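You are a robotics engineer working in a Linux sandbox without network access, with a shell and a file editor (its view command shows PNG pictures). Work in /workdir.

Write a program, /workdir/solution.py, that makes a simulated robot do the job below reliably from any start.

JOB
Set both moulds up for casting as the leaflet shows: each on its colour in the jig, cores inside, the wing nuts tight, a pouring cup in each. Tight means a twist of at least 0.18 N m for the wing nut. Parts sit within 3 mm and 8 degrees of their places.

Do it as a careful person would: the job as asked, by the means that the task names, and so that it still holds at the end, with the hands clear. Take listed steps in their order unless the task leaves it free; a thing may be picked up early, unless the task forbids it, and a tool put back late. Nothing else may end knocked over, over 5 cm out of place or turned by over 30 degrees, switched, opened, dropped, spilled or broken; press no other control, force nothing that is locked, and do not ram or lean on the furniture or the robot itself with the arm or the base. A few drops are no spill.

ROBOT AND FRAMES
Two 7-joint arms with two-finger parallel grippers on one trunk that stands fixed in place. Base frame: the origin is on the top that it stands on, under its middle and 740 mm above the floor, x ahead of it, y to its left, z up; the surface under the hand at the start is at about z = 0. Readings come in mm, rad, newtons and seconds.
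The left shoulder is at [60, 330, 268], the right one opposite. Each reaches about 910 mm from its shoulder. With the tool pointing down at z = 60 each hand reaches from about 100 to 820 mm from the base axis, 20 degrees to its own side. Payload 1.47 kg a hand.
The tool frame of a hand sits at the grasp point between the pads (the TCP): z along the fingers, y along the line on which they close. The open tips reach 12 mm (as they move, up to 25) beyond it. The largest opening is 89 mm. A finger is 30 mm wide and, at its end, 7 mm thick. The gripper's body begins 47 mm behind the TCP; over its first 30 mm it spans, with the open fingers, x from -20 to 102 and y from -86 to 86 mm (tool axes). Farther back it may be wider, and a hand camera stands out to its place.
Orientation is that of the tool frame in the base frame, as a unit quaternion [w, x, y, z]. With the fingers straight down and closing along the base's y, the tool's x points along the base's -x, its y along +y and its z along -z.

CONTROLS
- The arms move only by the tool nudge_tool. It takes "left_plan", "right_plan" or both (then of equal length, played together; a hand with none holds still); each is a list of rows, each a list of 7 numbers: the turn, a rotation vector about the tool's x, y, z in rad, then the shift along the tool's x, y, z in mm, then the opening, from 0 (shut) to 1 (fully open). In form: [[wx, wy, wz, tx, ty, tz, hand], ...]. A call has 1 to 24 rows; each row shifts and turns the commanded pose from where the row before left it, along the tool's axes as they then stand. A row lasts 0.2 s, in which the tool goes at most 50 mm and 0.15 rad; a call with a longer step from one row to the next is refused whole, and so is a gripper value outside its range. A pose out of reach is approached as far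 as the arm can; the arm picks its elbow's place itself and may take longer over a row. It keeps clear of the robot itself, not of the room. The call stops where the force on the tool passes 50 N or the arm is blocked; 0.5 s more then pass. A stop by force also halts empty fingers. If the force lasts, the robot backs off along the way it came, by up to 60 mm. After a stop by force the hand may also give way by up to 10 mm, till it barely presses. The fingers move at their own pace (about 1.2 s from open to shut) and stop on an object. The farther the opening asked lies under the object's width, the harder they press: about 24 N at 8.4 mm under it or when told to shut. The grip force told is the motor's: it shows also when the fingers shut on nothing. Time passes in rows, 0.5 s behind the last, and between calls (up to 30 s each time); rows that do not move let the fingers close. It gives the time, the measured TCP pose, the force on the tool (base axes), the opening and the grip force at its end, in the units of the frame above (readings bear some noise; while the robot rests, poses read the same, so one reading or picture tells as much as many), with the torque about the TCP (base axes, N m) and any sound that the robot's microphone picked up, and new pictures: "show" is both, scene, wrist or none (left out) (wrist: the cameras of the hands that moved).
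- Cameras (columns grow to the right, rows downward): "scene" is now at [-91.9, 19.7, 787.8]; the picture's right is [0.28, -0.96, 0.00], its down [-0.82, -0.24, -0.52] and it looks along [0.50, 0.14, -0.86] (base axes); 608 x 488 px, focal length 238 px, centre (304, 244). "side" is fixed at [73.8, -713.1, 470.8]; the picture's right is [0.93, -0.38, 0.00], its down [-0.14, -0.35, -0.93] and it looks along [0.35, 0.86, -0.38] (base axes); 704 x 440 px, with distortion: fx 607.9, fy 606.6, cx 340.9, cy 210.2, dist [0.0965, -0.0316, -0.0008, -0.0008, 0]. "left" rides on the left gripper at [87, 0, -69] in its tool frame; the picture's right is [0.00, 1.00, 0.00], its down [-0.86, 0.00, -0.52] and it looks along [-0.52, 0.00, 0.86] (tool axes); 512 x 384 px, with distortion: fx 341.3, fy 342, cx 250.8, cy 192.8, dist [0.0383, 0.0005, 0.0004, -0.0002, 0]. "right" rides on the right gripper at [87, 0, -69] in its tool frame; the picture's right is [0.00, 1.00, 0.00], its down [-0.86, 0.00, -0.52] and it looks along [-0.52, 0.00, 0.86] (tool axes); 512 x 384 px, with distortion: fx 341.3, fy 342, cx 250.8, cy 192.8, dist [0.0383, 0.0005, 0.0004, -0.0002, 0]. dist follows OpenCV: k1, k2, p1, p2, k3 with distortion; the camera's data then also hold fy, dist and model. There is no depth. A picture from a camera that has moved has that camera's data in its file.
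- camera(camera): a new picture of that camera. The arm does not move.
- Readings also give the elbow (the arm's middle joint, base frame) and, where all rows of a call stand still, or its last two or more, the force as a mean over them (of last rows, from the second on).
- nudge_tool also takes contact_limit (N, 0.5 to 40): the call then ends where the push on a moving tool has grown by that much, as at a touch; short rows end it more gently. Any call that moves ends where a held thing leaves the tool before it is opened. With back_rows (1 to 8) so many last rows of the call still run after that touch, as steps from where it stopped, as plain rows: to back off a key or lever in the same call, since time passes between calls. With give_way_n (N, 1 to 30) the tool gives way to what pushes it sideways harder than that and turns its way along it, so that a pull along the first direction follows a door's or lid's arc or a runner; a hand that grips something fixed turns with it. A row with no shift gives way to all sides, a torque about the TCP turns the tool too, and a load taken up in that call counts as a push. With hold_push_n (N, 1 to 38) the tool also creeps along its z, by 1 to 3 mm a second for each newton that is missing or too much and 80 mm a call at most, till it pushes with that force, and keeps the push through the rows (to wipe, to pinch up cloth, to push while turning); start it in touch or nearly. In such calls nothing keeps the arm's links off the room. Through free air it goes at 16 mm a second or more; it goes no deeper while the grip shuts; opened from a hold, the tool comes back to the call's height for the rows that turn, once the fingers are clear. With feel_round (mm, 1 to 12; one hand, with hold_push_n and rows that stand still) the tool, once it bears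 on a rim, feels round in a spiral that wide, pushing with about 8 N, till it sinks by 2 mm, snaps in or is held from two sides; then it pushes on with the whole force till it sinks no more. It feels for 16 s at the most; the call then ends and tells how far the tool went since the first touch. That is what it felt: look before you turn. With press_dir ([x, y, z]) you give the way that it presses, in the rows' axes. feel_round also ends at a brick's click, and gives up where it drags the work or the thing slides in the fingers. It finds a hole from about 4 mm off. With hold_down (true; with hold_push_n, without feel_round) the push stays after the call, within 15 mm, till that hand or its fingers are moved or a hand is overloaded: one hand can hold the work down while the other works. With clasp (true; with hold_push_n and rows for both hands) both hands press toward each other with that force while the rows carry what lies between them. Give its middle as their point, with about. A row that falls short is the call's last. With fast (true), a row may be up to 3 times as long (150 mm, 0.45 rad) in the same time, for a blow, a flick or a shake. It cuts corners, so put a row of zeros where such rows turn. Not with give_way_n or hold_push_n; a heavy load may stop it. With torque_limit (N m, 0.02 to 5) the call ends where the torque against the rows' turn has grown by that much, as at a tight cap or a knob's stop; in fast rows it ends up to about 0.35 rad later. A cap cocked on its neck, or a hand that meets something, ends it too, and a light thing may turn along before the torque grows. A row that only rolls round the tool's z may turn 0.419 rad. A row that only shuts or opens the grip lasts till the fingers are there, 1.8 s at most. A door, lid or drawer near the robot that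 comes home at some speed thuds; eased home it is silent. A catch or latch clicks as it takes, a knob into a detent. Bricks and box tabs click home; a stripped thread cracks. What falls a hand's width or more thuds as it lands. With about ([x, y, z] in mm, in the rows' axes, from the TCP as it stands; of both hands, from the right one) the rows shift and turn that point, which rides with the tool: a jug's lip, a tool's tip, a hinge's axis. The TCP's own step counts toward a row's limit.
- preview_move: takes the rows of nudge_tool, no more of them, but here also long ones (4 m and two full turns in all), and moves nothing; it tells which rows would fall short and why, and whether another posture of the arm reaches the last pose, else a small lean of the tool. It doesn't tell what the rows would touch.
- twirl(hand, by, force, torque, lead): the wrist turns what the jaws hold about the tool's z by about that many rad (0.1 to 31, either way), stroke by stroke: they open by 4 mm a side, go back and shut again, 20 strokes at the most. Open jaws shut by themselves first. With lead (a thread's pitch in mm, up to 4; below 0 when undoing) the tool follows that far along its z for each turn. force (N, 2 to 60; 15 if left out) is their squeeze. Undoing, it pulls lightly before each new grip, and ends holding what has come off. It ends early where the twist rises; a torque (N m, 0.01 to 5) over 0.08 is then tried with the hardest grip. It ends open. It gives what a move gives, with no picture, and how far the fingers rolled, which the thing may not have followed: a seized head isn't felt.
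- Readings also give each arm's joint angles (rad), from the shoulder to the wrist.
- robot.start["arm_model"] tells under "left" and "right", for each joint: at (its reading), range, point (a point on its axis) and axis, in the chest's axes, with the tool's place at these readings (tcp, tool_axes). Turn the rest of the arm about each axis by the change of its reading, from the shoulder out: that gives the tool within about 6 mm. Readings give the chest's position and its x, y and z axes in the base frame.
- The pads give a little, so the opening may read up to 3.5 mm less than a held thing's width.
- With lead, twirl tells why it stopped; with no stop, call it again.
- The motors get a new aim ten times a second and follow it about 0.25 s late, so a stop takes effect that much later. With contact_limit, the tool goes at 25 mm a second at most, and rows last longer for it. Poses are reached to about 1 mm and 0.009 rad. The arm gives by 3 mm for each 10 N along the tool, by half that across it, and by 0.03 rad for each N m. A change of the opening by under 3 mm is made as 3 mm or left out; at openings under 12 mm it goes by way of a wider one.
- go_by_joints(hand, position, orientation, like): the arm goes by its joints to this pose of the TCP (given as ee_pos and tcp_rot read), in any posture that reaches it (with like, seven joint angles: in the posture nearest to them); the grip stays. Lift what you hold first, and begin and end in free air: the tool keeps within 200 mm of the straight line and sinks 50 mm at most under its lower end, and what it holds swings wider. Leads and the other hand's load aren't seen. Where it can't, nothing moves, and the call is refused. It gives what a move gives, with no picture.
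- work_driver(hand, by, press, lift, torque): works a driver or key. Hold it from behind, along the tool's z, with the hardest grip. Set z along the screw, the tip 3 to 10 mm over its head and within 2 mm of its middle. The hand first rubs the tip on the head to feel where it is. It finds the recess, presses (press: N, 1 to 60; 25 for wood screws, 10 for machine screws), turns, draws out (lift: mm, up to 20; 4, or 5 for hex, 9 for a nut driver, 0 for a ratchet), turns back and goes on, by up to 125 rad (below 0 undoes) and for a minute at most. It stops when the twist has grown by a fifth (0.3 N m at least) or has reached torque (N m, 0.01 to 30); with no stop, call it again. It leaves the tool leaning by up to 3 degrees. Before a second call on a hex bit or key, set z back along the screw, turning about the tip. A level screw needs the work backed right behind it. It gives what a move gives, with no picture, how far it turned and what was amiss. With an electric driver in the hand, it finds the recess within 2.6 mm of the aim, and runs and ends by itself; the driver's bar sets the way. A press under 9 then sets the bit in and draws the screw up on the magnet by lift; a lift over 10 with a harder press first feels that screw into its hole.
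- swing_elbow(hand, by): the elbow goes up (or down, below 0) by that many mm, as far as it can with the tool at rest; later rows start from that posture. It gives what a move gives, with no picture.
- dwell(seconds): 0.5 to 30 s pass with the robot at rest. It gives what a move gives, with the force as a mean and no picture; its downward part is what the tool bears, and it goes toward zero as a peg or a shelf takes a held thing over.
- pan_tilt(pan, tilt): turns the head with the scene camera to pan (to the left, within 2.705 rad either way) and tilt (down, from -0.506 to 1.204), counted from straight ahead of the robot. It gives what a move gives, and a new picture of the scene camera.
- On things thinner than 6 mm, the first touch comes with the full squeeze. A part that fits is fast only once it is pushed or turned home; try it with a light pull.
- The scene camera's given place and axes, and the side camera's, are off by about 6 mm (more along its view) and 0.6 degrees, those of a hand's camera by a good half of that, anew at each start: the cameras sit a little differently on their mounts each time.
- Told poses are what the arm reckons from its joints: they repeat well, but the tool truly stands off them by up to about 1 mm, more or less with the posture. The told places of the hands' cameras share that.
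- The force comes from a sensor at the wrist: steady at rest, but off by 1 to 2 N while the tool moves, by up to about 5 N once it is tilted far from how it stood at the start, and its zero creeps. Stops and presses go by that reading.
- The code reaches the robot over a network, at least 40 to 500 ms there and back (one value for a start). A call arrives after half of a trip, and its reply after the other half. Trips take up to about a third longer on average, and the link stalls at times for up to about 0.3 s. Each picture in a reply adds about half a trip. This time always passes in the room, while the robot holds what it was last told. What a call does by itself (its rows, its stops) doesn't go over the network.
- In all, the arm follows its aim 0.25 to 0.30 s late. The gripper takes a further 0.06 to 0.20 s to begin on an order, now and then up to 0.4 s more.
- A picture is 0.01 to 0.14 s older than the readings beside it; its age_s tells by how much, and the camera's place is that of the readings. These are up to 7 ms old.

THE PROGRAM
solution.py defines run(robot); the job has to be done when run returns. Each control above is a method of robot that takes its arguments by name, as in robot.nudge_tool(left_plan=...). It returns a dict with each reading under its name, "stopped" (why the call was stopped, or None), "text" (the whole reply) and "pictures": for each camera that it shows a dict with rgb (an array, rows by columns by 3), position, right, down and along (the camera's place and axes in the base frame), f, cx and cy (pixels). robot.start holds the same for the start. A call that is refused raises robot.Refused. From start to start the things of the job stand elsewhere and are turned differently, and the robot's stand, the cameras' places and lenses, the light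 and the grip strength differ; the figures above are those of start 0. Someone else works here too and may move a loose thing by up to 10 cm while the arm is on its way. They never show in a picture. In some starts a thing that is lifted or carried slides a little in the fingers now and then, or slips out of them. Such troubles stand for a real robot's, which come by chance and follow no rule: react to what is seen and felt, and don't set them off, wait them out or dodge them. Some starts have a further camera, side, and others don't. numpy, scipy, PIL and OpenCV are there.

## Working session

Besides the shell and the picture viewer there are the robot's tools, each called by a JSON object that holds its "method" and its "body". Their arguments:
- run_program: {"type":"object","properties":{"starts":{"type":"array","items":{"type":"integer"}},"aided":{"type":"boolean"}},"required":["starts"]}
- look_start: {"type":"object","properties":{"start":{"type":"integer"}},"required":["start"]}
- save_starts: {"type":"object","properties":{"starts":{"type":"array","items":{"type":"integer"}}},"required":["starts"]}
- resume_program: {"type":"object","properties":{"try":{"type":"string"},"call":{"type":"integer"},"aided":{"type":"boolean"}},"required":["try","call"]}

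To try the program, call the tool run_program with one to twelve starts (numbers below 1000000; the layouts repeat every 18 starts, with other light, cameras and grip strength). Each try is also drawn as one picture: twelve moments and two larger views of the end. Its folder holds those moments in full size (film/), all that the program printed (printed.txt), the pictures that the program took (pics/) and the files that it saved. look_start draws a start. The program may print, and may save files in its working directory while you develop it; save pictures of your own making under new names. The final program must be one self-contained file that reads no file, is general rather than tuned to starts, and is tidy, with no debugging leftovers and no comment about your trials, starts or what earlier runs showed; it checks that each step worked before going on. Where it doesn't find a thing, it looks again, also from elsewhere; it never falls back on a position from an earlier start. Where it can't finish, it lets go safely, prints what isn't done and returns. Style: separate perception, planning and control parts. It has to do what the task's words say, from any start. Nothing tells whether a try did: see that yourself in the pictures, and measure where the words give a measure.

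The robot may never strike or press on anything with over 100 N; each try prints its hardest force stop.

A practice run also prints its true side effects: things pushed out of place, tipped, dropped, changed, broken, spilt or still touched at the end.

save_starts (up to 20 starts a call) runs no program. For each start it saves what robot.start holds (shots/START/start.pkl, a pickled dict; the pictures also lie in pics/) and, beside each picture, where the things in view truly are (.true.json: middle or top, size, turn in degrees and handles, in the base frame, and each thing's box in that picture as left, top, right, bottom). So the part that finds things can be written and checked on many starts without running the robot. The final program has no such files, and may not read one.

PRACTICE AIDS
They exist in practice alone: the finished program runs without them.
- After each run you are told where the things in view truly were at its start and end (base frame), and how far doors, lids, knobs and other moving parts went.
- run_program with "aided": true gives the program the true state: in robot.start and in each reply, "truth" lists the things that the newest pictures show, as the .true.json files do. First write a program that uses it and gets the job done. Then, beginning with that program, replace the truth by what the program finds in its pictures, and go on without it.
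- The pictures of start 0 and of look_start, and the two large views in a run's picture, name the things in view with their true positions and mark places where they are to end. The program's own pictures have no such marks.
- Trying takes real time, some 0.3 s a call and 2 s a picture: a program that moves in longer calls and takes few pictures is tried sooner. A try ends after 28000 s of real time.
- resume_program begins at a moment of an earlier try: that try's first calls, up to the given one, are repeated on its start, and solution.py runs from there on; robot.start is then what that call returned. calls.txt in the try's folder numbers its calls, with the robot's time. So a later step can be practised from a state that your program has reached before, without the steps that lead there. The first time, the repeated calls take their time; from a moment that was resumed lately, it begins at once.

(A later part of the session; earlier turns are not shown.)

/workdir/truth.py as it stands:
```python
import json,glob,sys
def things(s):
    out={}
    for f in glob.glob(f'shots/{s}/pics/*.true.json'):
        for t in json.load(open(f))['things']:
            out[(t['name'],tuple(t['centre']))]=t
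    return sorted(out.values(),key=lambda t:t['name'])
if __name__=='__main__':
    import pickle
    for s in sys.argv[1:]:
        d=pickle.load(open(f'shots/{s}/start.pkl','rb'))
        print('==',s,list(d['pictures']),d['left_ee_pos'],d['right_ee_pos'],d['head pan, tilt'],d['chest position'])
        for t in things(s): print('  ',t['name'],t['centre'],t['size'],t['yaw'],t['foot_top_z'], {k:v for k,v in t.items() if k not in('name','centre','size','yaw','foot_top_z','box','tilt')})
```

```bash
cd /workdir; python3 -c "
from truth import things
import pickle
for s in range(11,18):
    T=things(s)
    d=pickle.load(open(f'shots/{s}/start.pkl','rb'))
    j=[t for t in T if t['name']=='casting jig'][0]
    l=[t for t in T if t['name']=='casting leaflet'][0]
    b=[t for t in T if t['name']=='clamp bar'][0]
    print(s,len(T),list(d['pictures']),'jig',j['centre'],j['yaw'],'leaf',l['centre'],l['yaw'],'bar',b['centre'],b['yaw'],d['left_ee_pos'],d['right_ee_pos'])
    for t in T:
        if t.get('tilt')!=0 or (t['foot_top_z'][0]!=9 and t['name'] not in ('casting leaflet','black project board')): print('     ',t)
import matplotlib
"
```

```text
11 16 ['scene', 'right', 'left', 'side'] jig [320.0, -80.0, 44.0] -90.0 leaf [630.0, -80.0, 133.0] -90.0 bar [445.0, -80.0, 14.0] -90.0 [445.2, 125.2, 278.0] [391.2, -246.3, 327.7]
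      {'name': 'blue t-shirt', 'centre': [497.0, 473.0, 44.0], 'corners': [[350.0, 538.0, 7.0], [397.0, 389.0, 2.0], [573.0, 410.0, 61.0], [568.0, 563.0, 3.0]], 'top_z': 144.0, 'own_corners': [[489.0, 567.0, 3.0], [516.0, 463.0, 2.0], [369.0, 554.0, 12.0], [557.0, 542.0, 1.0]], 'lies_open': 0.12, 'neck': [466.0, 363.0, 5.0], 'box': [480, 62, 514, 211]}
      {'name': 'large brass core', 'centre': [522.0, -282.0, 12.0], 'size': [24.0, 24.0, 19.0], 'yaw': -89.0, 'tilt': 90, 'foot_top_z': [-2.0, 26.0]}
      {'name': 'pouring cup', 'centre': [355.0, 341.0, 12.0], 'size': [32.0, 32.0, 41.0], 'yaw': 118.0, 'tilt': 69, 'foot_top_z': [-13.0, 37.0]}
12 16 ['scene', 'right', 'left', 'side'] jig [320.0, 220.0, 44.0] -90.0 leaf [627.0, 230.0, 133.0] -89.0 bar [445.0, 220.0, 14.0] -90.0 [419.3, 484.9, 255.4] [462.3, 24.1, 271.3]
      {'name': 'blue t-shirt', 'centre': [497.0, 773.0, 44.0], 'corners': [[350.0, 838.0, 7.0], [397.0, 689.0, 2.0], [573.0, 710.0, 61.0], [568.0, 863.0, 3.0]], 'top_z': 144.0, 'own_corners': [[489.0, 867.0, 3.0], [515.0, 763.0, 2.0], [368.0, 854.0, 12.0], [557.0, 842.0, 1.0]], 'lies_open': 0.12, 'neck': [465.0, 663.0, 5.0], 'box': [419, 68, 514, 295]}
      {'name': 'lower green mould half', 'centre': [183.0, 465.0, 21.0], 'size': [48.0, 84.0, 25.0], 'yaw': 90.0, 'tilt': 13, 'foot_top_z': [0.0, 43.0]}
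13 16 ['scene', 'right', 'left', 'side'] jig [320.0, 120.0, 44.0] -90.0 leaf [630.0, 120.0, 133.0] -90.0 bar [482.0, 99.0, 14.0] -87.0 [400.1, 349.0, 293.1] [380.2, -93.0, 316.4]
      {'name': 'blue t-shirt', 'centre': [498.0, 673.0, 44.0], 'corners': [[350.0, 738.0, 7.0], [397.0, 589.0, 2.0], [573.0, 610.0, 61.0], [569.0, 763.0, 3.0]], 'top_z': 144.0, 'own_corners': [[490.0, 767.0, 3.0], [516.0, 663.0, 2.0], [369.0, 754.0, 12.0], [557.0, 742.0, 1.0]], 'lies_open': 0.12, 'neck': [466.0, 563.0, 5.0], 'box': [437, 78, 514, 273]}
14 15 ['scene', 'right', 'left', 'side'] jig [320.0, 20.0, 44.0] -90.0 leaf [630.0, 20.0, 133.0] -90.0 bar [445.0, 20.0, 14.0] -90.0 [449.3, 111.7, 278.9] [415.9, -205.0, 288.8]
      {'name': 'small brass core', 'centre': [521.0, 0.0, 7.0], 'size': [14.0, 14.0, 19.0], 'yaw': 87.0, 'tilt': 90, 'foot_top_z': [-3.0, 17.0], 'box': [141, 146, 157, 166]}
15 15 ['scene', 'right', 'left', 'side'] jig [320.0, -80.0, 44.0] -90.0 leaf [630.0, -80.0, 133.0] -90.0 bar [428.0, -99.0, 14.0] -90.0 [459.7, 48.9, 256.6] [385.0, -428.0, 292.9]
      {'name': 'pouring cup', 'centre': [424.0, -487.0, 21.0], 'size': [32.0, 32.0, 41.0], 'yaw': 155.0, 'tilt': 0, 'foot_top_z': [0.0, 41.0]}
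16 15 ['scene', 'right', 'left', 'side'] jig [320.0, 120.0, 44.0] -90.0 leaf [630.0, 120.0, 133.0] -90.0 bar [445.0, 120.0, 14.0] -90.0 [399.8, 232.3, 301.4] [375.6, -112.2, 352.9]
17 15 ['scene', 'right', 'left', 'side'] jig [270.0, 70.0, 44.0] -90.0 leaf [581.0, 12.0, 133.0] -90.0 bar [395.0, 70.0, 14.0] -90.0 [371.3, 123.2, 337.4] [358.3, -158.7, 336.6]
      {'name': 'small brass core', 'centre': [463.0, 176.0, 10.0], 'size': [14.0, 14.0, 19.0], 'yaw': 173.0, 'tilt': 0, 'foot_top_z': [0.0, 19.0], 'box': [287, 146, 300, 160]}Traceback (most recent call last):
  File "<string>", line 13, in <module>
    import matplotlib
ModuleNotFoundError: No module named 'matplotlib'
```

View /workdir/runs/002_start1/pics/000_side.png

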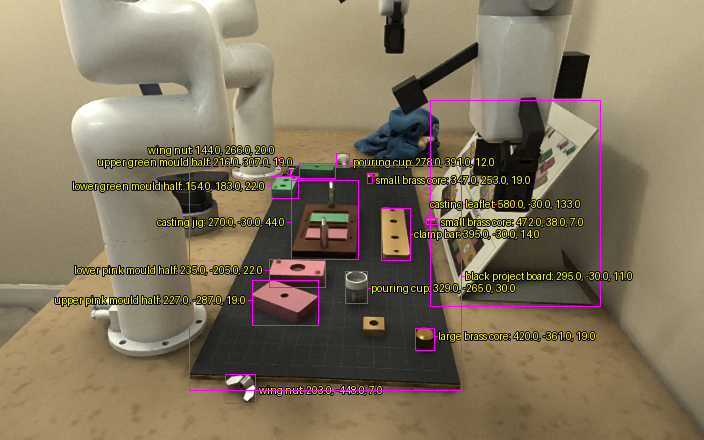

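```bash
mkdir -p /workdir/dev && cd /workdir && cat > dev/base0.py <<'E'
import numpy as np, cv2, pickle, time
from scipy.spatial.transform import Rotation as Rot
DOWN=np.array([[-1.,0,0],[0,1,0],[0,0,-1]])
def Rz(a): return Rot.from_rotvec([0,0,a]).as_matrix()
def Ry(a): return Rot.from_rotvec([0,a,0]).as_matrix()
def Rx(a): return Rot.from_rotvec([a,0,0]).as_matrix()
def q2R(q): return Rot.from_quat([q[1],q[2],q[3],q[0]]).as_matrix()
def R2q(R):
    q=Rot.from_matrix(R).as_quat(); return [float(q[3]),float(q[0]),float(q[1]),float(q[2])]
rad=np.radians
class Bot:
    def __init__(s,robot):
        s.r=robot; s.last=robot.start; s.open={'left':1.,'right':1.}; s.n=0; s.log=[]
    def pose(s,h): return np.array(s.last[h+'_ee_pos'],float),q2R(s.last[h+'_tcp_rot'])
    def rows(s,p0,R0,p1,R1,op,step=45,turn=0.14):
        rv=Rot.from_matrix(R0.T@R1).as_rotvec()
        n=max(1,int(np.ceil(max(np.linalg.norm(p1-p0)/step,np.linalg.norm(rv)/turn))))
        out=[];R=R0
        for i in range(n):
            out.append([float(x) for x in list(rv/n)+list(R.T@(p1-p0)/n)+[op]])
            R=R@Rot.from_rotvec(rv/n).as_matrix()
        return out
    def go(s,h,p,R=None,op=None,step=45,**kw):
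        p0,R0=s.pose(h)
        if R is None: R=R0
        if op is not None: s.open[h]=op
        rows=s.rows(p0,R0,np.array(p,float),R,s.open[h],step)
        for i in range(0,len(rows),24):
            s.last=s.r.nudge_tool(**{h+'_plan':rows[i:i+24]},**kw)
            if s.last['stopped']: print('STOP',s.last['stopped']); break
        p1,R1=s.pose(h)
        print(h,'go',np.round(p,1),'err',np.round(p1-p,1),np.round(Rot.from_matrix(R.T@R1).as_rotvec(),3),'F',s.last[h+'_ft_force'],'gap',s.last[h+'_finger_gap'],'q',s.last[h+'_joint angles'])
        return s.last
    def pic(s,c,name):
        r=s.r.camera(camera=c); p=r['pictures'][c]
        pickle.dump(dict(pic=p,state={k:v for k,v in r.items() if k!='pictures'}),open(f'{name}.pkl','wb'))
        return p
    def look(s,h,target,dist,yaw=0,pitch=0,name=None):
        """camera axis on the target from dist; pitch>0 tilts the tool forward"""
        R=Rz(rad(yaw))@Ry(-rad(pitch))@DOWN
        along=R@np.array([-0.5183,0,0.8552])
        p=np.array(target)-dist*along-R@np.array([87,0,-69.])
        s.go(h,p,R)
        return s.pic(h,name or f'p{s.n}')
E
cat dev/base0.py > solution.py; cat >> solution.py <<'E'
def run(robot):
    b=Bot(robot)
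    print(robot.start.get('truth'))
    b.go('left',[330,420,330])
    for i,(y,z) in enumerate([(20,180),(120,180),(220,180),(220,70),(120,70),(20,70)]):
        x=545+z*0.6
        b.look('right',[x,y,z],215,0,25,f'leaf{i}')
    b.look('right',[320,120,25],230,0,-30,'jigtop')
    b.look('right',[320,120,25],230,0,0,'jig1')
    b.look('right',[320,160,25],200,60,10,'jig2')
    b.look('right',[264,-68,25],170,0,-30,'lp_top')
    b.look('right',[264,-68,25],170,0,0,'lp_1')
    b.look('right',[285,-145,25],170,0,-30,'up_top')
    b.look('right',[395,-108,20],150,0,-30,'wn_top')
    b.look('right',[395,-108,20],150,-20,10,'wn_1')
    b.look('right',[472,-231,30],170,0,-30,'cup_top')
    b.look('right',[472,-231,30],170,0,15,'cup_1')
    b.look('right',[473,-65,20],160,0,0,'core_1')
    b.go('right',[350,-250,300],DOWN)
    b.look('left',[256,334,25],180,0,-30,'lg_top')
    b.look('left',[204,444,25],180,0,-30,'ug_top')
    b.look('left',[415,330,20],150,0,0,'score')
    b.look('left',[460,120,20],250,0,-20,'bar')
    print(b.last['text'])
E
```

```text
(no output)
```

{"method": "run_program", "body": {"starts": [0], "aided": true}}

```text
start 0: the program ran to its end; ended at 46 s after 44 calls; force stops 0; side effects: none; picture: runs/003_start0/film.png
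truly, at the start (base frame, mm): lower green mould half middle [256.0, 334.0, 22.0], turned -48.0 degrees; upper green mould half middle [204.0, 444.0, 19.0], turned 134.0 degrees; small brass core middle [415.0, 330.0, 19.0], turned -169.0 degrees; small brass core middle [488.0, 400.0, 19.0], turned -24.0 degrees; lower pink mould half middle [264.0, -68.0, 22.0], turned -82.0 degrees; upper pink mould half middle [285.0, -145.0, 19.0], turned -90.0 degrees; large brass core middle [473.0, -65.0, 19.0], turned -32.0 degrees; clamp bar middle [481.0, 84.0, 14.0], turned 85.0 degrees; pouring cup middle [393.0, 459.0, 30.0], turned -25.0 degrees; pouring cup middle [472.0, -231.0, 30.0], turned 106.0 degrees; wing nut middle [285.0, 465.0, 20.0], turned -90.0 degrees; wing nut middle [395.0, -108.0, 20.0], turned 66.0 degrees; casting leaflet middle [630.0, 120.0, 133.0], turned -90.0 degrees; casting jig middle [320.0, 120.0, 44.0], turned -90.0 degrees; black project board middle [345.0, 120.0, 11.0], turned -90.0 degrees
truly, at the end (base frame, mm): lower green mould half middle [256.0, 334.0, 22.0], turned -48.0 degrees; upper green mould half middle [204.0, 444.0, 19.0], turned 134.0 degrees; small brass core middle [415.0, 330.0, 19.0], turned -169.0 degrees; small brass core middle [488.0, 400.0, 19.0], turned -24.0 degrees; lower pink mould half middle [264.0, -68.0, 22.0], turned -82.0 degrees; upper pink mould half middle [285.0, -145.0, 19.0], turned -90.0 degrees; large brass core middle [473.0, -65.0, 19.0], turned -32.0 degrees; clamp bar middle [481.0, 84.0, 14.0], turned 85.0 degrees; pouring cup middle [393.0, 459.0, 30.0], turned -25.0 degrees; pouring cup middle [472.0, -231.0, 30.0], turned 106.0 degrees; wing nut middle [285.0, 465.0, 20.0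], turned -90.0 degrees; wing nut middle [395.0, -108.0, 20.0], turned 66.0 degrees; casting leaflet middle [630.0, 120.0, 133.0], turned -90.0 degrees; black project board middle [345.0, 120.0, 11.0], turned -90.0 degrees; casting jig middle [320.0, 120.0, 44.0], turned -90.0 degrees
1.7] err [ 0.2 -0.4  0.3] [ 0.001  0.005 -0.004] F [-0.8, 0.8, 0.7] gap 88.8 q [-0.337, 0.147, 0.808, 2.344, 0.145, 1.171, -2.745]
right go [ 432.7 -108.    66.7] err [-1.1  0.5  1.8] [ 0.    -0.008  0.006] F [-0.8, 0.3, 0.8] gap 88.8 q [-0.194, 0.583, 0.71, 1.899, -0.129, 1.253, -2.55]
right go [ 393.9 -107.6   80. ] err [ 0.8 -0.6 -0.3] [ 0.002 -0.001 -0.   ] F [0.9, -0.8, 0.1] gap 88.8 q [-0.15, -0.01, 0.777, 2.566, -0.286, 0.504, -1.922]
right go [ 509.2 -231.    96.7] err [-0.   1.2 -0.9] [ 0.002  0.    -0.006] F [-0.6, 0.4, 0.8] gap 88.8 q [-0.284, 0.614, 0.567, 1.677, -0.18, 1.452, -2.801]
right go [ 451.2 -231.   103.5] err [0.3 0.3 0.2] [-0.002  0.001  0.002] F [0.5, -0.2, -0.1] gap 88.8 q [-0.386, -0.164, 0.681, 2.681, 0.082, 0.34, -2.913]
right go [477.1 -65.   87.8] err [ 0.  -0.8 -0.4] [-0.002  0.002  0.004] F [0.0, 0.0, 0.0] gap 88.8 q [-0.183, 0.384, 0.78, 2.115, -0.379, 0.785, -2.306]
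right go [ 350 -250  300] err [0.6 0.6 0.1] [ 0.006 -0.002 -0.006] F [0.3, -0.5, 0.1] gap 88.8 q [-0.033, -0.632, 0.232, 2.377, 0.133, 1.386, -3.016]
left go [293.  334.  101.7] err [-0.2 -0.1  0.4] [-0.002  0.002  0.001] F [-0.6, 0.6, 0.0] gap 88.8 q [1.417, -0.791, -1.389, 2.536, -0.609, 1.463, -2.539]
left go [241.  444.  101.7] err [-0.1  0.2 -0.8] [ 0.006 -0.004 -0.   ] F [-0.6, 0.4, 0.0] gap 88.8 q [0.967, -0.906, -1.302, 2.618, -0.796, 1.607, -2.779]
left go [424.3 330.   79.3] err [ 0.5 -1.3  0.1] [-0.008  0.008  0.002] F [0.2, -0.4, 0.0] gap 88.8 q [1.496, -0.817, -1.491, 2.522, -1.023, 1.03, -2.393]
left go [469.5 120.  170.6] err [0.1 1.1 1. ] [ 0.    -0.007 -0.002] F [0.1, 0.6, 0.1] gap 88.8 q [2.461, -0.796, -1.744, 1.808, -0.548, 1.492, -2.246]
time: 46.2
left_ee_pos: [469.6, 121.1, 171.6]
left_tcp_rot: [-0.17, -0.001, 0.985, 0.0]
left_ft_force: [0.1, 0.6, 0.1]
left_wrist_torque: [-0.09, -0.03, 0.02]
left_finger_gap: 88.8
left_grip_force: 0.0
left_joint angles: [2.461, -0.796, -1.744, 1.808, -0.548, 1.492, -2.246]
left_elbow: [260.0, 425.9, 466.9]
right_ee_pos: [351.5, -249.0, 300.3]
right_tcp_rot: [0.001, -0.003, 1.0, -0.003]
right_ft_force: [-0.3, 0.0, 0.0]
right_wrist_torque: [0.0, -0.04, -0.01]
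right_finger_gap: 88.8
right_grip_force: 0.1
right_joint angles: [-0.033, -0.63, 0.232, 2.375, 0.131, 1.384, -3.016]
right_elbow: [-71.0, -314.2, 535.0]
left joints allow a turn about the tool's z of: [1.047, -5.585]
chest position: [0.0, -0.1, 268.0]
chest axes: [[1.0, -0.0001, 0.0], [0.0001, 1.0, 0.0], [0.0, 0.0, 1.0]]
head pan, tilt: [0.283, 1.028]
```

```bash
cd /workdir; ls runs/003_start0 runs/003_start0/*/ | head -100; cat > mont.py <<'E'
import sys,cv2,pickle,numpy as np
def load(f):
    if f.endswith('.pkl'): return pickle.load(open(f,'rb'))['pic']['rgb'][:,:,::-1]
    return cv2.imread(f)
def mont(files,out,cols=3,scale=1,rot=False,crop=None,label=True):
    ims=[]
    for f in files:
        im=load(f) if isinstance(f,str) else f
        if crop: im=im[crop[1]:crop[3],crop[0]:crop[2]]
        if rot: im=im[::-1,::-1]
        im=cv2.resize(np.ascontiguousarray(im),None,fx=scale,fy=scale,interpolation=cv2.INTER_CUBIC)
        if label and isinstance(f,str): cv2.putText(im,f.split('/')[-1],(4,14),0,0.45,(0,255,255),1)
        ims.append(im)
    H=max(i.shape[0] for i in ims);W=max(i.shape[1] for i in ims)
    ims=[cv2.copyMakeBorder(i,0,H-i.shape[0],0,W-i.shape[1],0) for i in ims]
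    while len(ims)%cols: ims.append(ims[0]*0)
    cv2.imwrite(out,np.vstack([np.hstack(ims[i:i+cols]) for i in range(0,len(ims),cols)]))
E
python3 -c "
from mont import *
import glob
d=glob.glob('runs/003_start0/**/leaf0.pkl',recursive=True); print(d)
d=d[0][:-9]
mont([d+f'leaf{i}.pkl' for i in (2,1,0,3,4,5)],'m1.png',3,1.25,True)
"
```

```text
runs/003_start0:
bar.pkl
calls.txt
core_1.pkl
cup_1.pkl
cup_top.pkl
film
film.png
jig1.pkl
jig2.pkl
jigtop.pkl
leaf0.pkl
leaf1.pkl
leaf2.pkl
leaf3.pkl
leaf4.pkl
leaf5.pkl
lg_top.pkl
lp_1.pkl
lp_top.pkl
pics
printed.txt
score.pkl
solution.py
ug_top.pkl
up_top.pkl
wn_1.pkl
wn_top.pkl

runs/003_start0/film/:
00_0s.png
01_7s.png
02_7s.png
03_14s.png
04_21s.png
05_26s.png
06_26s.png
07_33s.png
08_39s.png
09_44s.png
10_44s.png
11_46s.png

runs/003_start0/pics/:
000_left.json
000_left.png
000_right.json
000_right.png
000_scene.json
000_scene.png
000_side.json
000_side.png
003_right.json
003_right.png
005_right.json
005_right.png
008_right.json
008_right.png
010_right.json
010_right.png
012_right.json
012_right.png
014_right.json
014_right.png
017_right.json
017_right.png
019_right.json
019_right.png
021_right.json
021_right.png
024_right.json
024_right.png
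026_right.json
026_right.png
028_right.json
028_right.png
031_right.json
031_right.png
033_right.json
033_right.png
035_right.json
035_right.png
038_right.json
038_right.png
040_right.json
040_right.png
044_left.json
044_left.png
046_left.json
046_left.png
049_left.json
049_left.png
051_left.json
051_left.png
['runs/003_start0/leaf0.pkl']
```

View /workdir/m1.png

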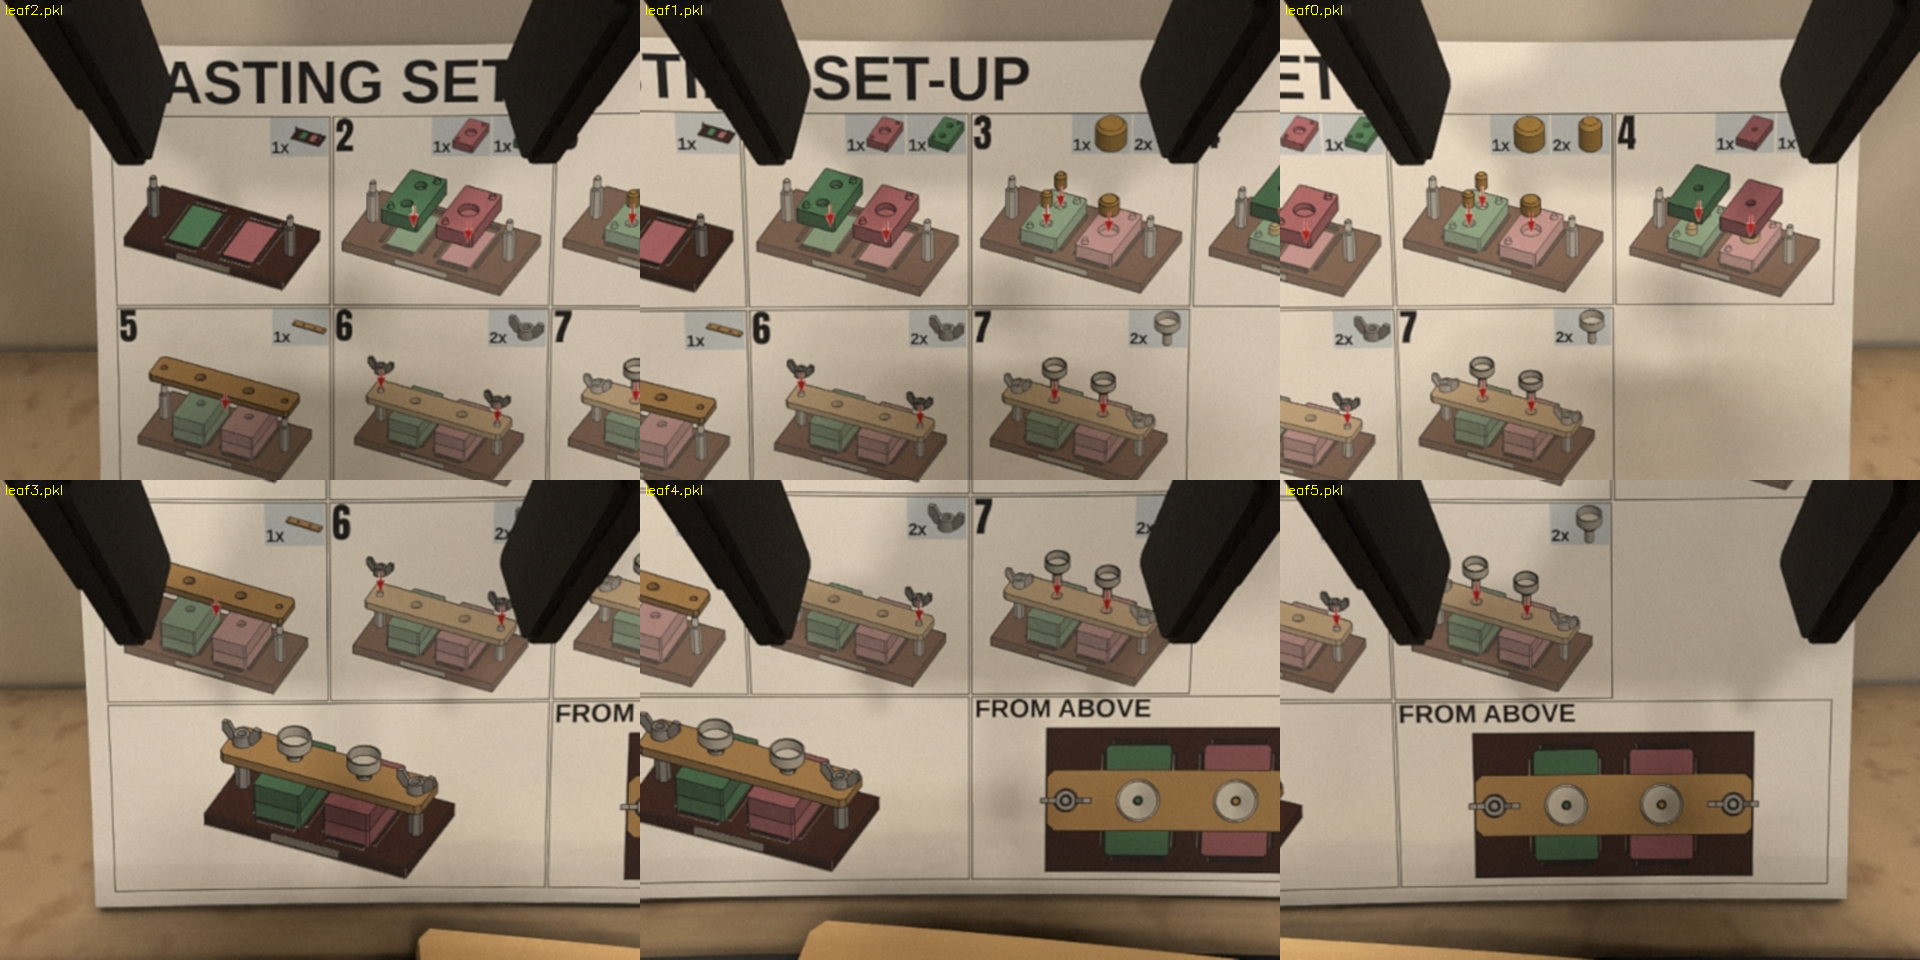

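```bash
cd /workdir; python3 -c "
from mont import *
d='runs/003_start0/'
mont([d+f'{i}.pkl' for i in ('jigtop','jig1','jig2','lp_top','lp_1','up_top')],'m1.png',3,1.25,True)
mont([d+f'{i}.pkl' for i in ('wn_top','wn_1','cup_top','cup_1','core_1','score','lg_top','ug_top','bar')],'m2.png',3,1.6,True,crop=(76,50,436,320))
"
```

```text
(no output)
```

View /workdir/m1.png

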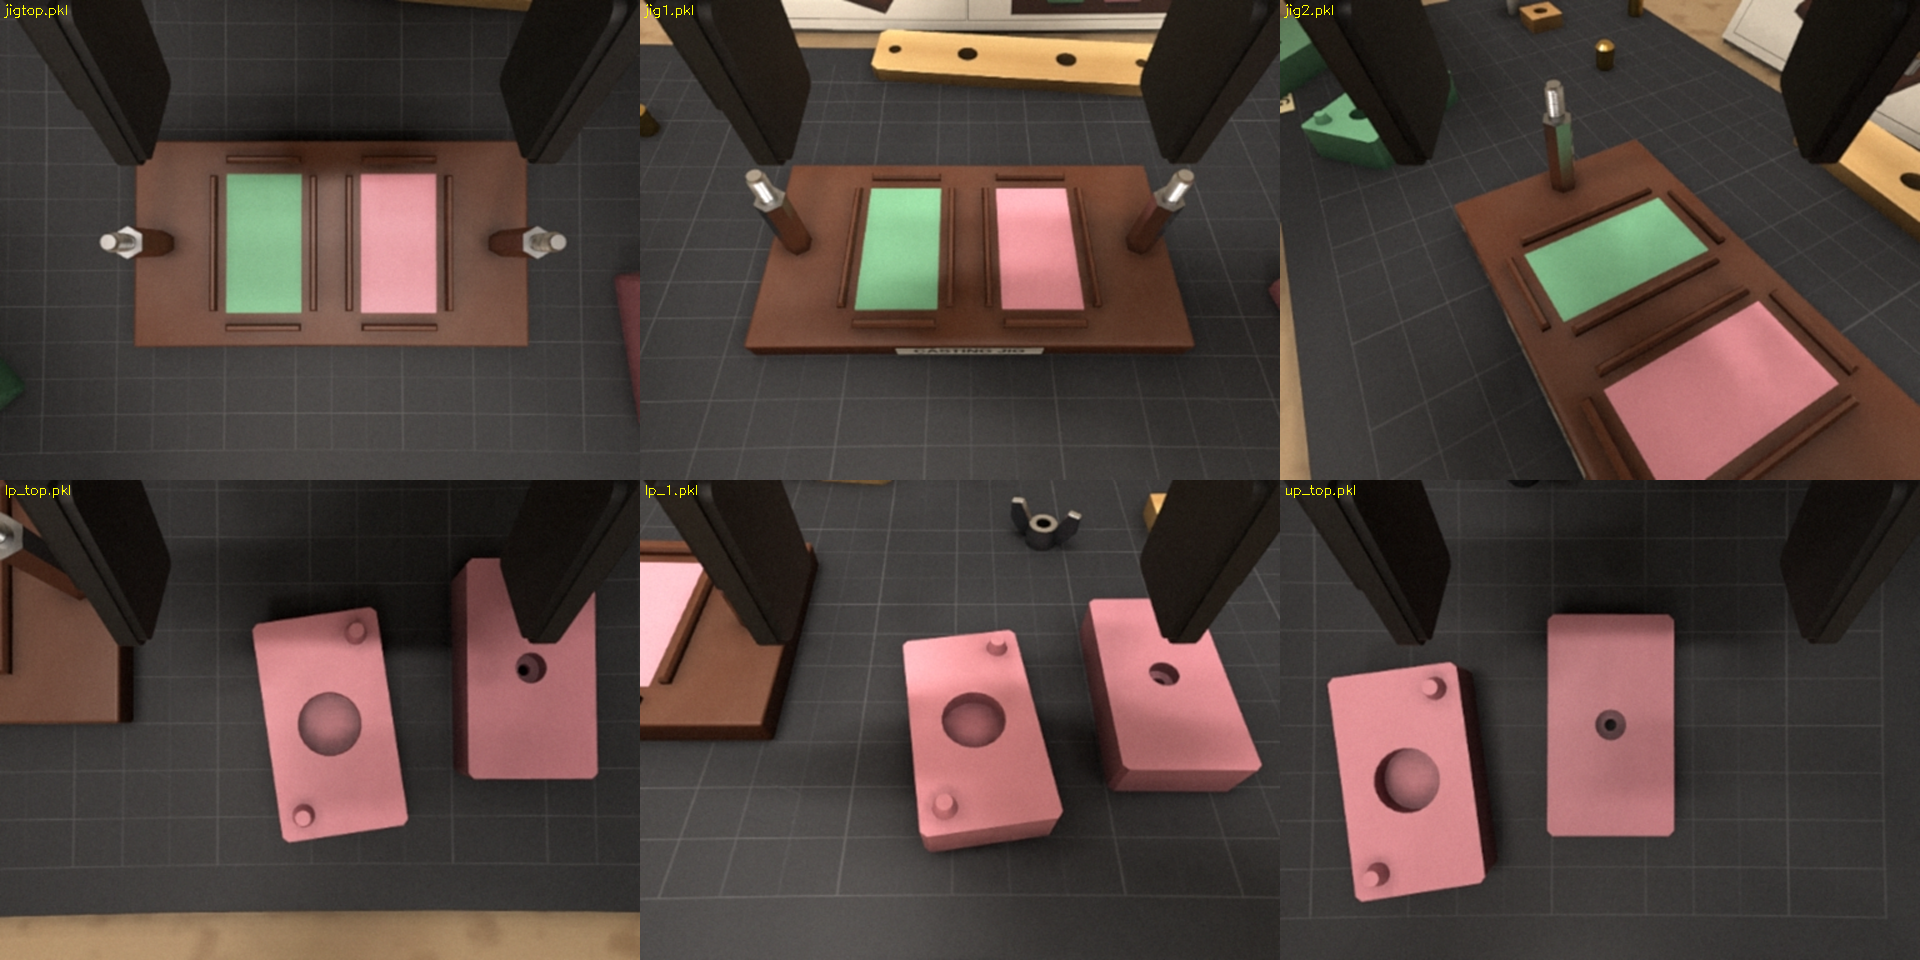

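View /workdir/m2.png

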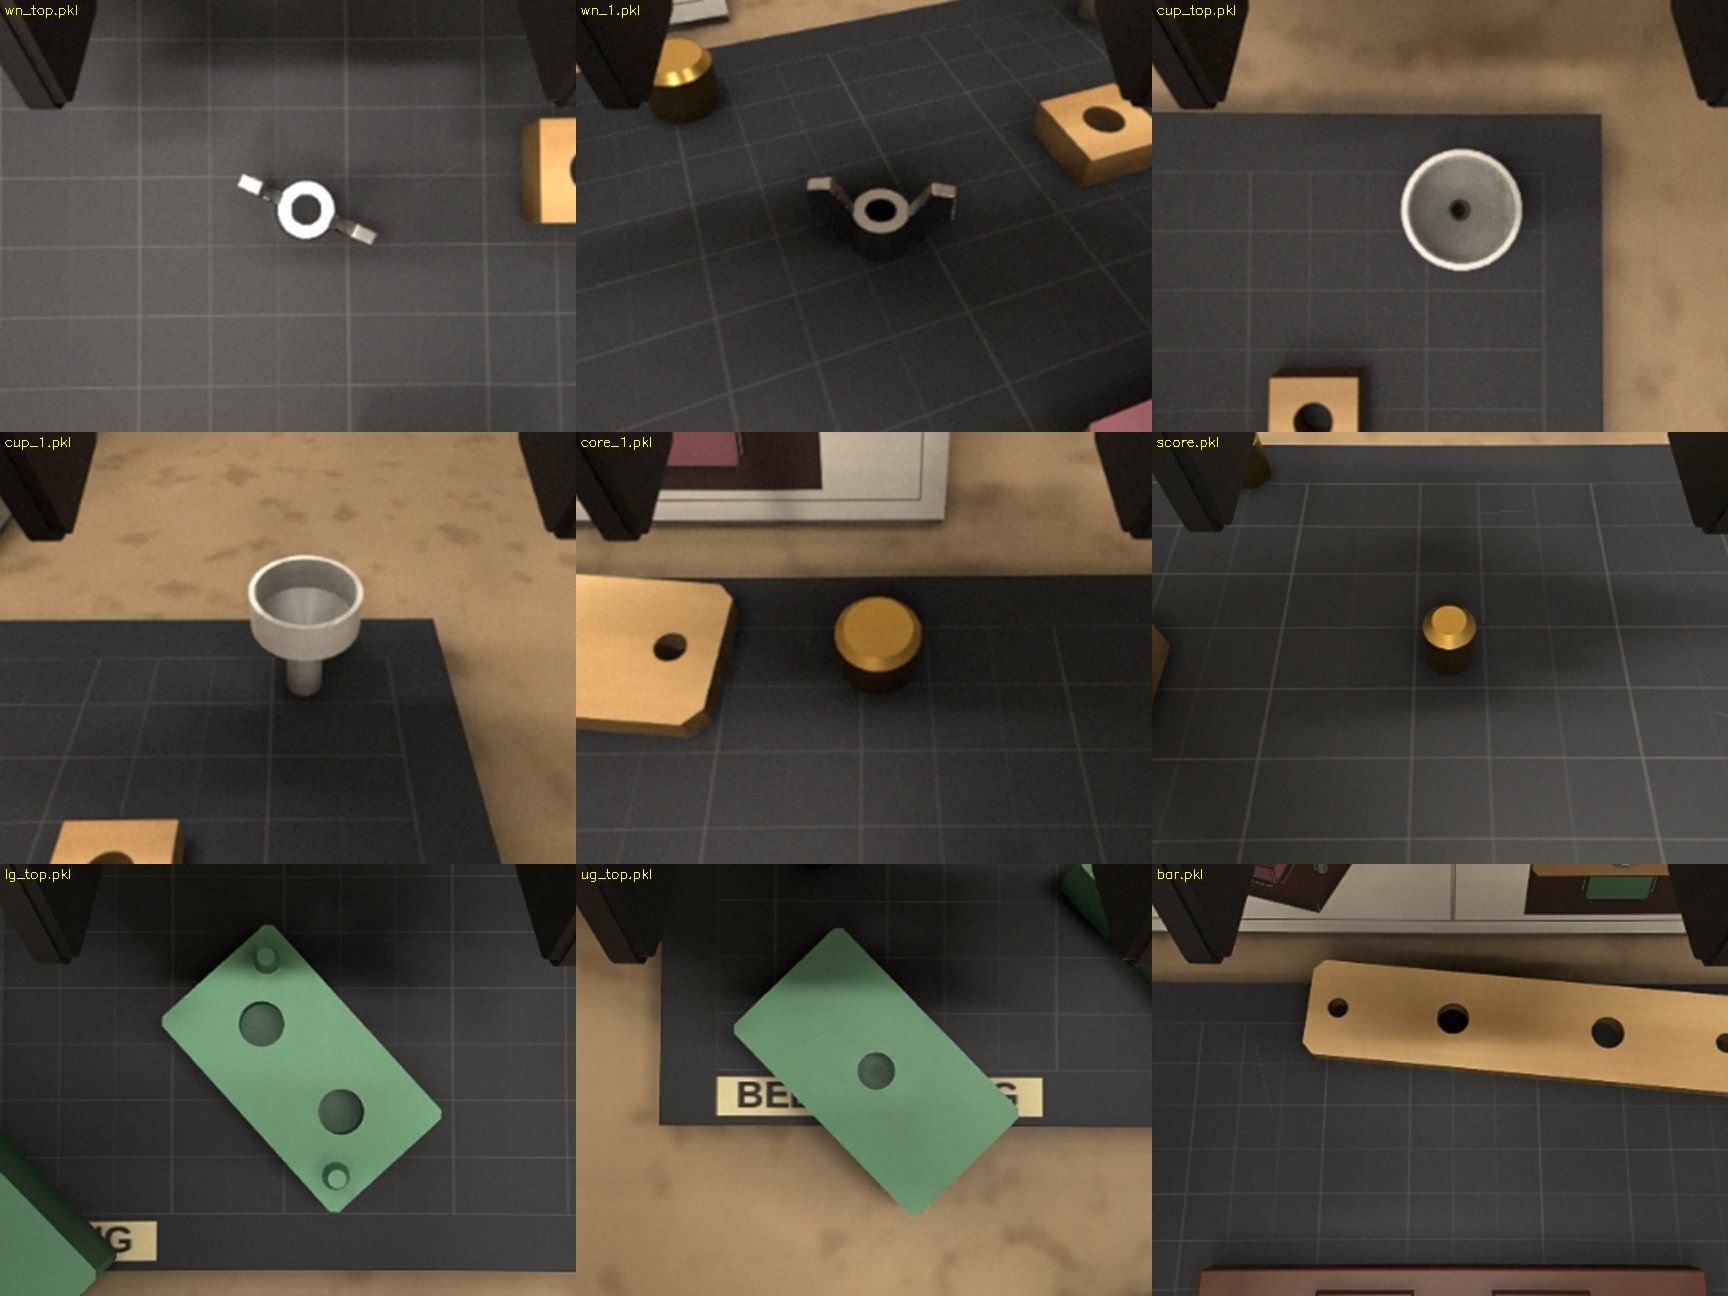

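```bash
cd /workdir; cat runs/003_start0/calls.txt | head -8 | cut -c1-300; cat dev/base0.py > solution.py; cat >> solution.py <<'E'
def run(robot):
    b=Bot(robot)
    J=np.array([320,120,20.])
    def prev(h,poses):
        p0,R0=b.pose(h); rows=[]
        for p,R in poses:
            p=np.array(p,float)
            rows.append([float(x) for x in list(Rot.from_matrix(R0.T@R).as_rotvec())+list(R0.T@(p-p0))+[1]]); p0,R0=p,R
        r=robot.preview_move(**{h+'_plan':rows}); print('PREV',{k:v for k,v in r.items() if k!='pictures'})
    prev('left',[([300,300,150],DOWN),([300,300,40],DOWN)])
    prev('left',[([144,266,150],DOWN),([144,266,40],DOWN)])
    prev('left',[([300,300,150],Rz(rad(-90))@DOWN),([300,300,150],Rz(rad(-170))@DOWN)])
    prev('left',[([300,300,150],Rz(rad(90))@DOWN),([300,300,150],Rz(rad(170))@DOWN)])
    prev('left',[([450,-100,250],DOWN)])
    for h,o,park in (('right','left',[330,450,330]),('left','right',[330,-330,330])):
        b.go(o,park,DOWN)
        b.go(h,[320,120,200],DOWN)
        print(b.last['text'].split('\n')[-4])
        lim=[l for l in b.last['text'].split('\n') if 'allow' in l][0]
        lim=eval(lim.split(':')[1]); sgn=-1 if abs(max(lim))>abs(min(lim)) else 1
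        k=0
        for y in (0,60,120,180,240):
            b.go(h,[320,120,130],Rz(rad(sgn*y))@DOWN); b.pic(h,f'{h}_c{k}'); k+=1
        b.go(h,[320,120,130],Rz(rad(sgn*120))@DOWN)
        for p in ([320,120,200],[320,170,110],[320,70,110],[270,120,130],[370,120,130]):
            b.go(h,p,DOWN); b.pic(h,f'{h}_c{k}'); k+=1
        for pit in (-30,20):
            b.look(h,J,220,0,pit,f'{h}_c{k}'); k+=1
        b.go(h,[320,120,250],DOWN)
    print({k:v for k,v in b.last.items() if k not in('pictures','text')})
E
```

```text
1 1.4 s nudge_tool
2 2.9 s nudge_tool
3 3.0 s camera
4 4.3 s nudge_tool
5 4.5 s camera
6 6.8 s nudge_tool
7 6.9 s camera
8 8.4 s nudge_tool
```

{"method": "run_program", "body": {"starts": [0,16]}}

```text
start 0: the program ran to its end; ended at 77 s after 61 calls; force stops 0; side effects: none; picture: runs/004_start0/film.png
truly, at the start (base frame, mm): lower green mould half middle [256.0, 334.0, 22.0], turned -48.0 degrees; upper green mould half middle [204.0, 444.0, 19.0], turned 134.0 degrees; small brass core middle [415.0, 330.0, 19.0], turned -169.0 degrees; small brass core middle [488.0, 400.0, 19.0], turned -24.0 degrees; lower pink mould half middle [264.0, -68.0, 22.0], turned -82.0 degrees; upper pink mould half middle [285.0, -145.0, 19.0], turned -90.0 degrees; large brass core middle [473.0, -65.0, 19.0], turned -32.0 degrees; clamp bar middle [481.0, 84.0, 14.0], turned 85.0 degrees; pouring cup middle [393.0, 459.0, 30.0], turned -25.0 degrees; pouring cup middle [472.0, -231.0, 30.0], turned 106.0 degrees; wing nut middle [285.0, 465.0, 20.0], turned -90.0 degrees; wing nut middle [395.0, -108.0, 20.0], turned 66.0 degrees; casting leaflet middle [630.0, 120.0, 133.0], turned -90.0 degrees; casting jig middle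 [320.0, 120.0, 44.0], turned -90.0 degrees; black project board middle [345.0, 120.0, 11.0], turned -90.0 degrees
truly, at the end (base frame, mm): lower green mould half middle [256.0, 334.0, 22.0], turned -48.0 degrees; upper green mould half middle [204.0, 444.0, 19.0], turned 134.0 degrees; small brass core middle [415.0, 330.0, 19.0], turned -169.0 degrees; small brass core middle [488.0, 400.0, 19.0], turned -24.0 degrees; lower pink mould half middle [264.0, -68.0, 22.0], turned -82.0 degrees; upper pink mould half middle [285.0, -145.0, 19.0], turned -90.0 degrees; large brass core middle [473.0, -65.0, 19.0], turned -32.0 degrees; clamp bar middle [481.0, 84.0, 14.0], turned 85.0 degrees; pouring cup middle [393.0, 459.0, 30.0], turned -25.0 degrees; pouring cup middle [472.0, -231.0, 30.0], turned 106.0 degrees; wing nut middle [285.0, 465.0, 20.0], turned -90.0 degrees; wing nut middle [395.0, -108.0, 20.0], turned 66.0 degrees; casting jig middle [320.0, 120.0, 44.0], turned -90.0 degrees; black project board middle [345.0, 120.0, 11.0], turned -90.0 degrees; casting leaflet middle [630.0, 120.0, 133.0], turned -90.0 degrees
err [ 0.5 -0.2 -0.1] [-0.    -0.006 -0.   ] F [0.1, -0.3, -0.1] gap 88.8 q [0.918, -0.316, -0.244, 2.658, -0.099, 0.798, 0.756]
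left go [320 120 130] err [0.  0.  0.3] [-0.002 -0.001  0.003] F [-0.1, -0.2, 0.0] gap 88.8 q [0.773, -0.314, -0.098, 2.665, -0.038, 0.789, 1.752]
left go [320 120 130] err [0.  0.  0.6] [ 0.002 -0.001  0.002] F [0.3, -0.7, -0.2] gap 88.8 q [1.07, -0.337, -0.396, 2.66, -0.18, 0.801, -0.23]
left go [320 120 200] err [-0.5  0.5 -0.5] [-0.004 -0.004 -0.006] F [0.0, -0.4, -0.1] gap 88.8 q [1.466, -0.579, -0.707, 2.529, -0.415, 1.112, -2.096]
left go [320 170 110] err [ 0.7 -0.6  0.4] [0.004 0.    0.004] F [0.1, -0.3, -0.2] gap 88.8 q [1.384, -0.545, -0.881, 2.752, -0.564, 0.84, -2.166]
left go [320  70 110] err [ 0.4  0.7 -0.1] [0.002 0.    0.002] F [0.2, -0.4, -0.2] gap 88.8 q [1.679, -0.234, -0.908, 2.571, -0.274, 0.735, -2.152]
left go [270 120 130] err [-0.7 -1.3 -0.4] [ 0.     0.002 -0.004] F [0.3, -0.5, -0.2] gap 88.8 q [1.496, -0.586, -0.731, 2.756, -0.487, 0.908, -1.965]
left go [370 120 130] err [-0.1  0.1 -0.1] [ 0.     0.    -0.004] F [0.2, -0.6, 0.0] gap 88.8 q [1.6, -0.309, -1.002, 2.52, -0.358, 0.824, -2.265]
left go [356.2 120.  136.7] err [-1.1 -0.4 -0.1] [-0.002  0.    -0.001] F [-0.3, 0.3, -0.5] gap 88.8 q [1.588, 0.342, -1.19, 2.126, 0.483, 1.443, -3.004]
left go [253.9 120.  122.7] err [1.8 0.9 0.5] [ 0.002 -0.001 -0.   ] F [0.5, -0.7, -0.2] gap 88.8 q [1.311, -0.674, -0.389, 2.96, -0.798, 0.775, -1.592]
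left go [320 120 250] err [-1.  -0.5  0.2] [0.    0.    0.006] F [-0.1, -0.3, 0.0] gap 88.8 q [1.473, -0.627, -0.653, 2.416, -0.382, 1.269, -2.11]
{'stopped': None, 'time': 77.2, 'left_ee_pos': [319.0, 119.5, 250.2], 'left_tcp_rot': [0.0, 0.003, 1.0, 0.0], 'left_ft_force': [-0.1, -0.3, 0.0], 'left_wrist_torque': [0.03, 0.0, 0.01], 'left_finger_gap': 88.8, 'left_grip_force': 0.1, 'left_joint angles': [1.473, -0.627, -0.653, 2.416, -0.382, 1.269, -2.11], 'left_elbow': [78.0, 470.1, 530.1], 'right_ee_pos': [328.0, -329.4, 330.4], 'right_tcp_rot': [0.002, 0.002, 1.0, -0.001], 'right_ft_force': [-0.1, -0.1, 0.1], 'right_wrist_torque': [0.02, -0.02, -0.01], 'right_finger_gap': 88.8, 'right_grip_force': 0.0, 'right_joint angles': [0.574, -0.799, -0.365, 2.353, -0.26, 1.552, -2.82], 'right_elbow': [-77.9, -441.0, 506.9], "left joints allow a turn about the tool's z of": [1.92, -6.283], 'chest position': [0.0, -0.1, 268.0], 'chest axes': [[1.0, 0.0, 0.0], [0.0, 1.0, 0.0], [0.0, 0.0, 1.0]], 'head pan, tilt': [0.283, 1.028]}

start 16: the program ran to its end; ended at 76 s after 61 calls; force stops 0; side effects: none; picture: runs/004_start16/film.png
truly, at the start (base frame, mm): lower green mould half middle [255.0, 280.0, 22.0], turned -89.0 degrees; upper green mould half middle [189.0, 444.0, 19.0], turned -29.0 degrees; small brass core middle [447.0, 260.0, 19.0], turned -42.0 degrees; small brass core middle [439.0, 292.0, 19.0], turned 76.0 degrees; lower pink mould half middle [265.0, -42.0, 22.0], turned -127.0 degrees; upper pink mould half middle [285.0, -145.0, 19.0], turned -90.0 degrees; large brass core middle [413.0, -144.0, 19.0], turned 157.0 degrees; clamp bar middle [445.0, 120.0, 14.0], turned -90.0 degrees; pouring cup middle [362.0, 491.0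, 30.0], turned 51.0 degrees; pouring cup middle [342.0, -241.0, 30.0], turned 141.0 degrees; wing nut middle [269.0, 401.0, 20.0], turned -106.0 degrees; wing nut middle [444.0, -81.0, 20.0], turned -43.0 degrees; casting jig middle [320.0, 120.0, 44.0], turned -90.0 degrees; black project board middle [345.0, 120.0, 11.0], turned -90.0 degrees; casting leaflet middle [630.0, 120.0, 133.0], turned -90.0 degrees
truly, at the end (base frame, mm): lower green mould half middle [255.0, 280.0, 22.0], turned -89.0 degrees; upper green mould half middle [189.0, 444.0, 19.0], turned -29.0 degrees; small brass core middle [447.0, 260.0, 19.0], turned -42.0 degrees; small brass core middle [439.0, 292.0, 19.0], turned 76.0 degrees; lower pink mould half middle [265.0, -42.0, 22.0], turned -127.0 degrees; upper pink mould half middle [285.0, -145.0, 19.0], turned -90.0 degrees; large brass core middle [413.0, -144.0, 19.0], turned 157.0 degrees; clamp bar middle [445.0, 120.0, 14.0], turned -90.0 degrees; pouring cup middle [362.0, 491.0, 30.0], turned 51.0 degrees; pouring cup middle [342.0, -241.0, 30.0], turned 141.0 degrees; wing nut middle [269.0, 401.0, 20.0], turned -106.0 degrees; wing nut middle [444.0, -81.0, 20.0], turned -43.0 degrees; casting jig middle [320.0, 120.0, 44.0], turned -90.0 degrees; black project board middle [345.0, 120.0, 11.0], turned -90.0 degrees; casting leaflet middle [630.0, 120.0, 133.0], turned -90.0 degrees
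30] err [-0.3 -0.7 -0.1] [0.002 0.004 0.002] F [0.3, 0.3, -0.1] gap 88.7 q [0.656, -0.311, 0.026, 2.663, 0.007, 0.787, 0.674]
left go [320 120 130] err [-0.2  0.5  0.2] [ 0.002 -0.003 -0.002] F [-0.1, 0.4, -0.3] gap 88.7 q [0.534, -0.314, 0.145, 2.662, 0.068, 0.794, 1.672]
left go [320 120 130] err [ 0.   0.5 -0.1] [0.002 0.003 0.002] F [0.1, 0.3, -0.1] gap 88.7 q [0.841, -0.318, -0.166, 2.667, -0.073, 0.787, -0.314]
left go [320 120 200] err [-0.1  1.   1. ] [ 0.    -0.002  0.   ] F [0.0, 0.3, 0.1] gap 88.7 q [1.19, -0.494, -0.471, 2.538, -0.25, 1.063, -2.25]
left go [320 170 110] err [-0.3 -0.6 -0.2] [-0.002  0.004 -0.002] F [0.1, 0.3, 0.1] gap 88.7 q [1.107, -0.429, -0.588, 2.768, -0.339, 0.771, -2.33]
left go [320  70 110] err [0.8 1.6 0.9] [0.002 0.    0.006] F [0.1, 0.2, -0.2] gap 88.7 q [1.286, -0.171, -0.513, 2.576, -0.126, 0.717, -2.272]
left go [270 120 130] err [-1.  -1.5  0. ] [ 0.     0.002 -0.004] F [0.2, 0.1, -0.1] gap 88.7 q [1.232, -0.501, -0.461, 2.77, -0.288, 0.848, -2.124]
left go [370 120 130] err [ 0.6 -0.1 -0.2] [-0.004 -0.002 -0.002] F [0.2, 0.0, -0.1] gap 88.7 q [1.246, -0.208, -0.649, 2.525, -0.182, 0.791, -2.403]
left go [356.2 120.  136.7] err [-0.7 -0.1 -0.2] [ 0.002 -0.002  0.007] F [0.2, 0.5, 0.2] gap 88.7 q [1.203, 0.185, -0.759, 2.143, 0.34, 1.37, -2.882]
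left go [253.9 120.  122.7] err [-0.1 -0.1 -0. ] [ 0.    -0.001  0.   ] F [0.3, 0.3, -0.2] gap 88.7 q [1.115, -0.642, -0.166, 2.979, -0.628, 0.695, -1.702]
left go [320 120 250] err [ 0.2 -0.1  0.1] [0.002 0.    0.002] F [0.1, 0.2, -0.2] gap 88.7 q [1.234, -0.545, -0.469, 2.423, -0.25, 1.222, -2.232]
{'stopped': None, 'time': 75.9, 'left_ee_pos': [320.2, 119.9, 250.1], 'left_tcp_rot': [0.0, 0.001, 1.0, -0.001], 'left_ft_force': [0.1, 0.2, -0.2], 'left_wrist_torque': [-0.04, 0.02, 0.0], 'left_finger_gap': 88.7, 'left_grip_force': 0.0, 'left_joint angles': [1.234, -0.545, -0.469, 2.423, -0.25, 1.222, -2.232], 'left_elbow': [46.0, 443.0, 543.1], 'right_ee_pos': [327.9, -329.7, 329.0], 'right_tcp_rot': [0.001, 0.003, 1.0, -0.002], 'right_ft_force': [-0.1, -0.3, -0.2], 'right_wrist_torque': [0.04, -0.03, -0.01], 'right_finger_gap': 88.7, 'right_grip_force': 0.0, 'right_joint angles': [0.939, -0.934, -0.555, 2.335, -0.443, 1.653, -2.59], 'right_elbow': [-41.1, -514.8, 478.0], "left joints allow a turn about the tool's z of": [1.92, -6.283], 'chest position': [-0.1, -0.1, 268.0], 'chest axes': [[1.0, 0.0, 0.0], [0.0, 1.0, 0.0], [0.0, 0.0, 1.0]], 'head pan, tilt': [0.323, 1.169]}
```

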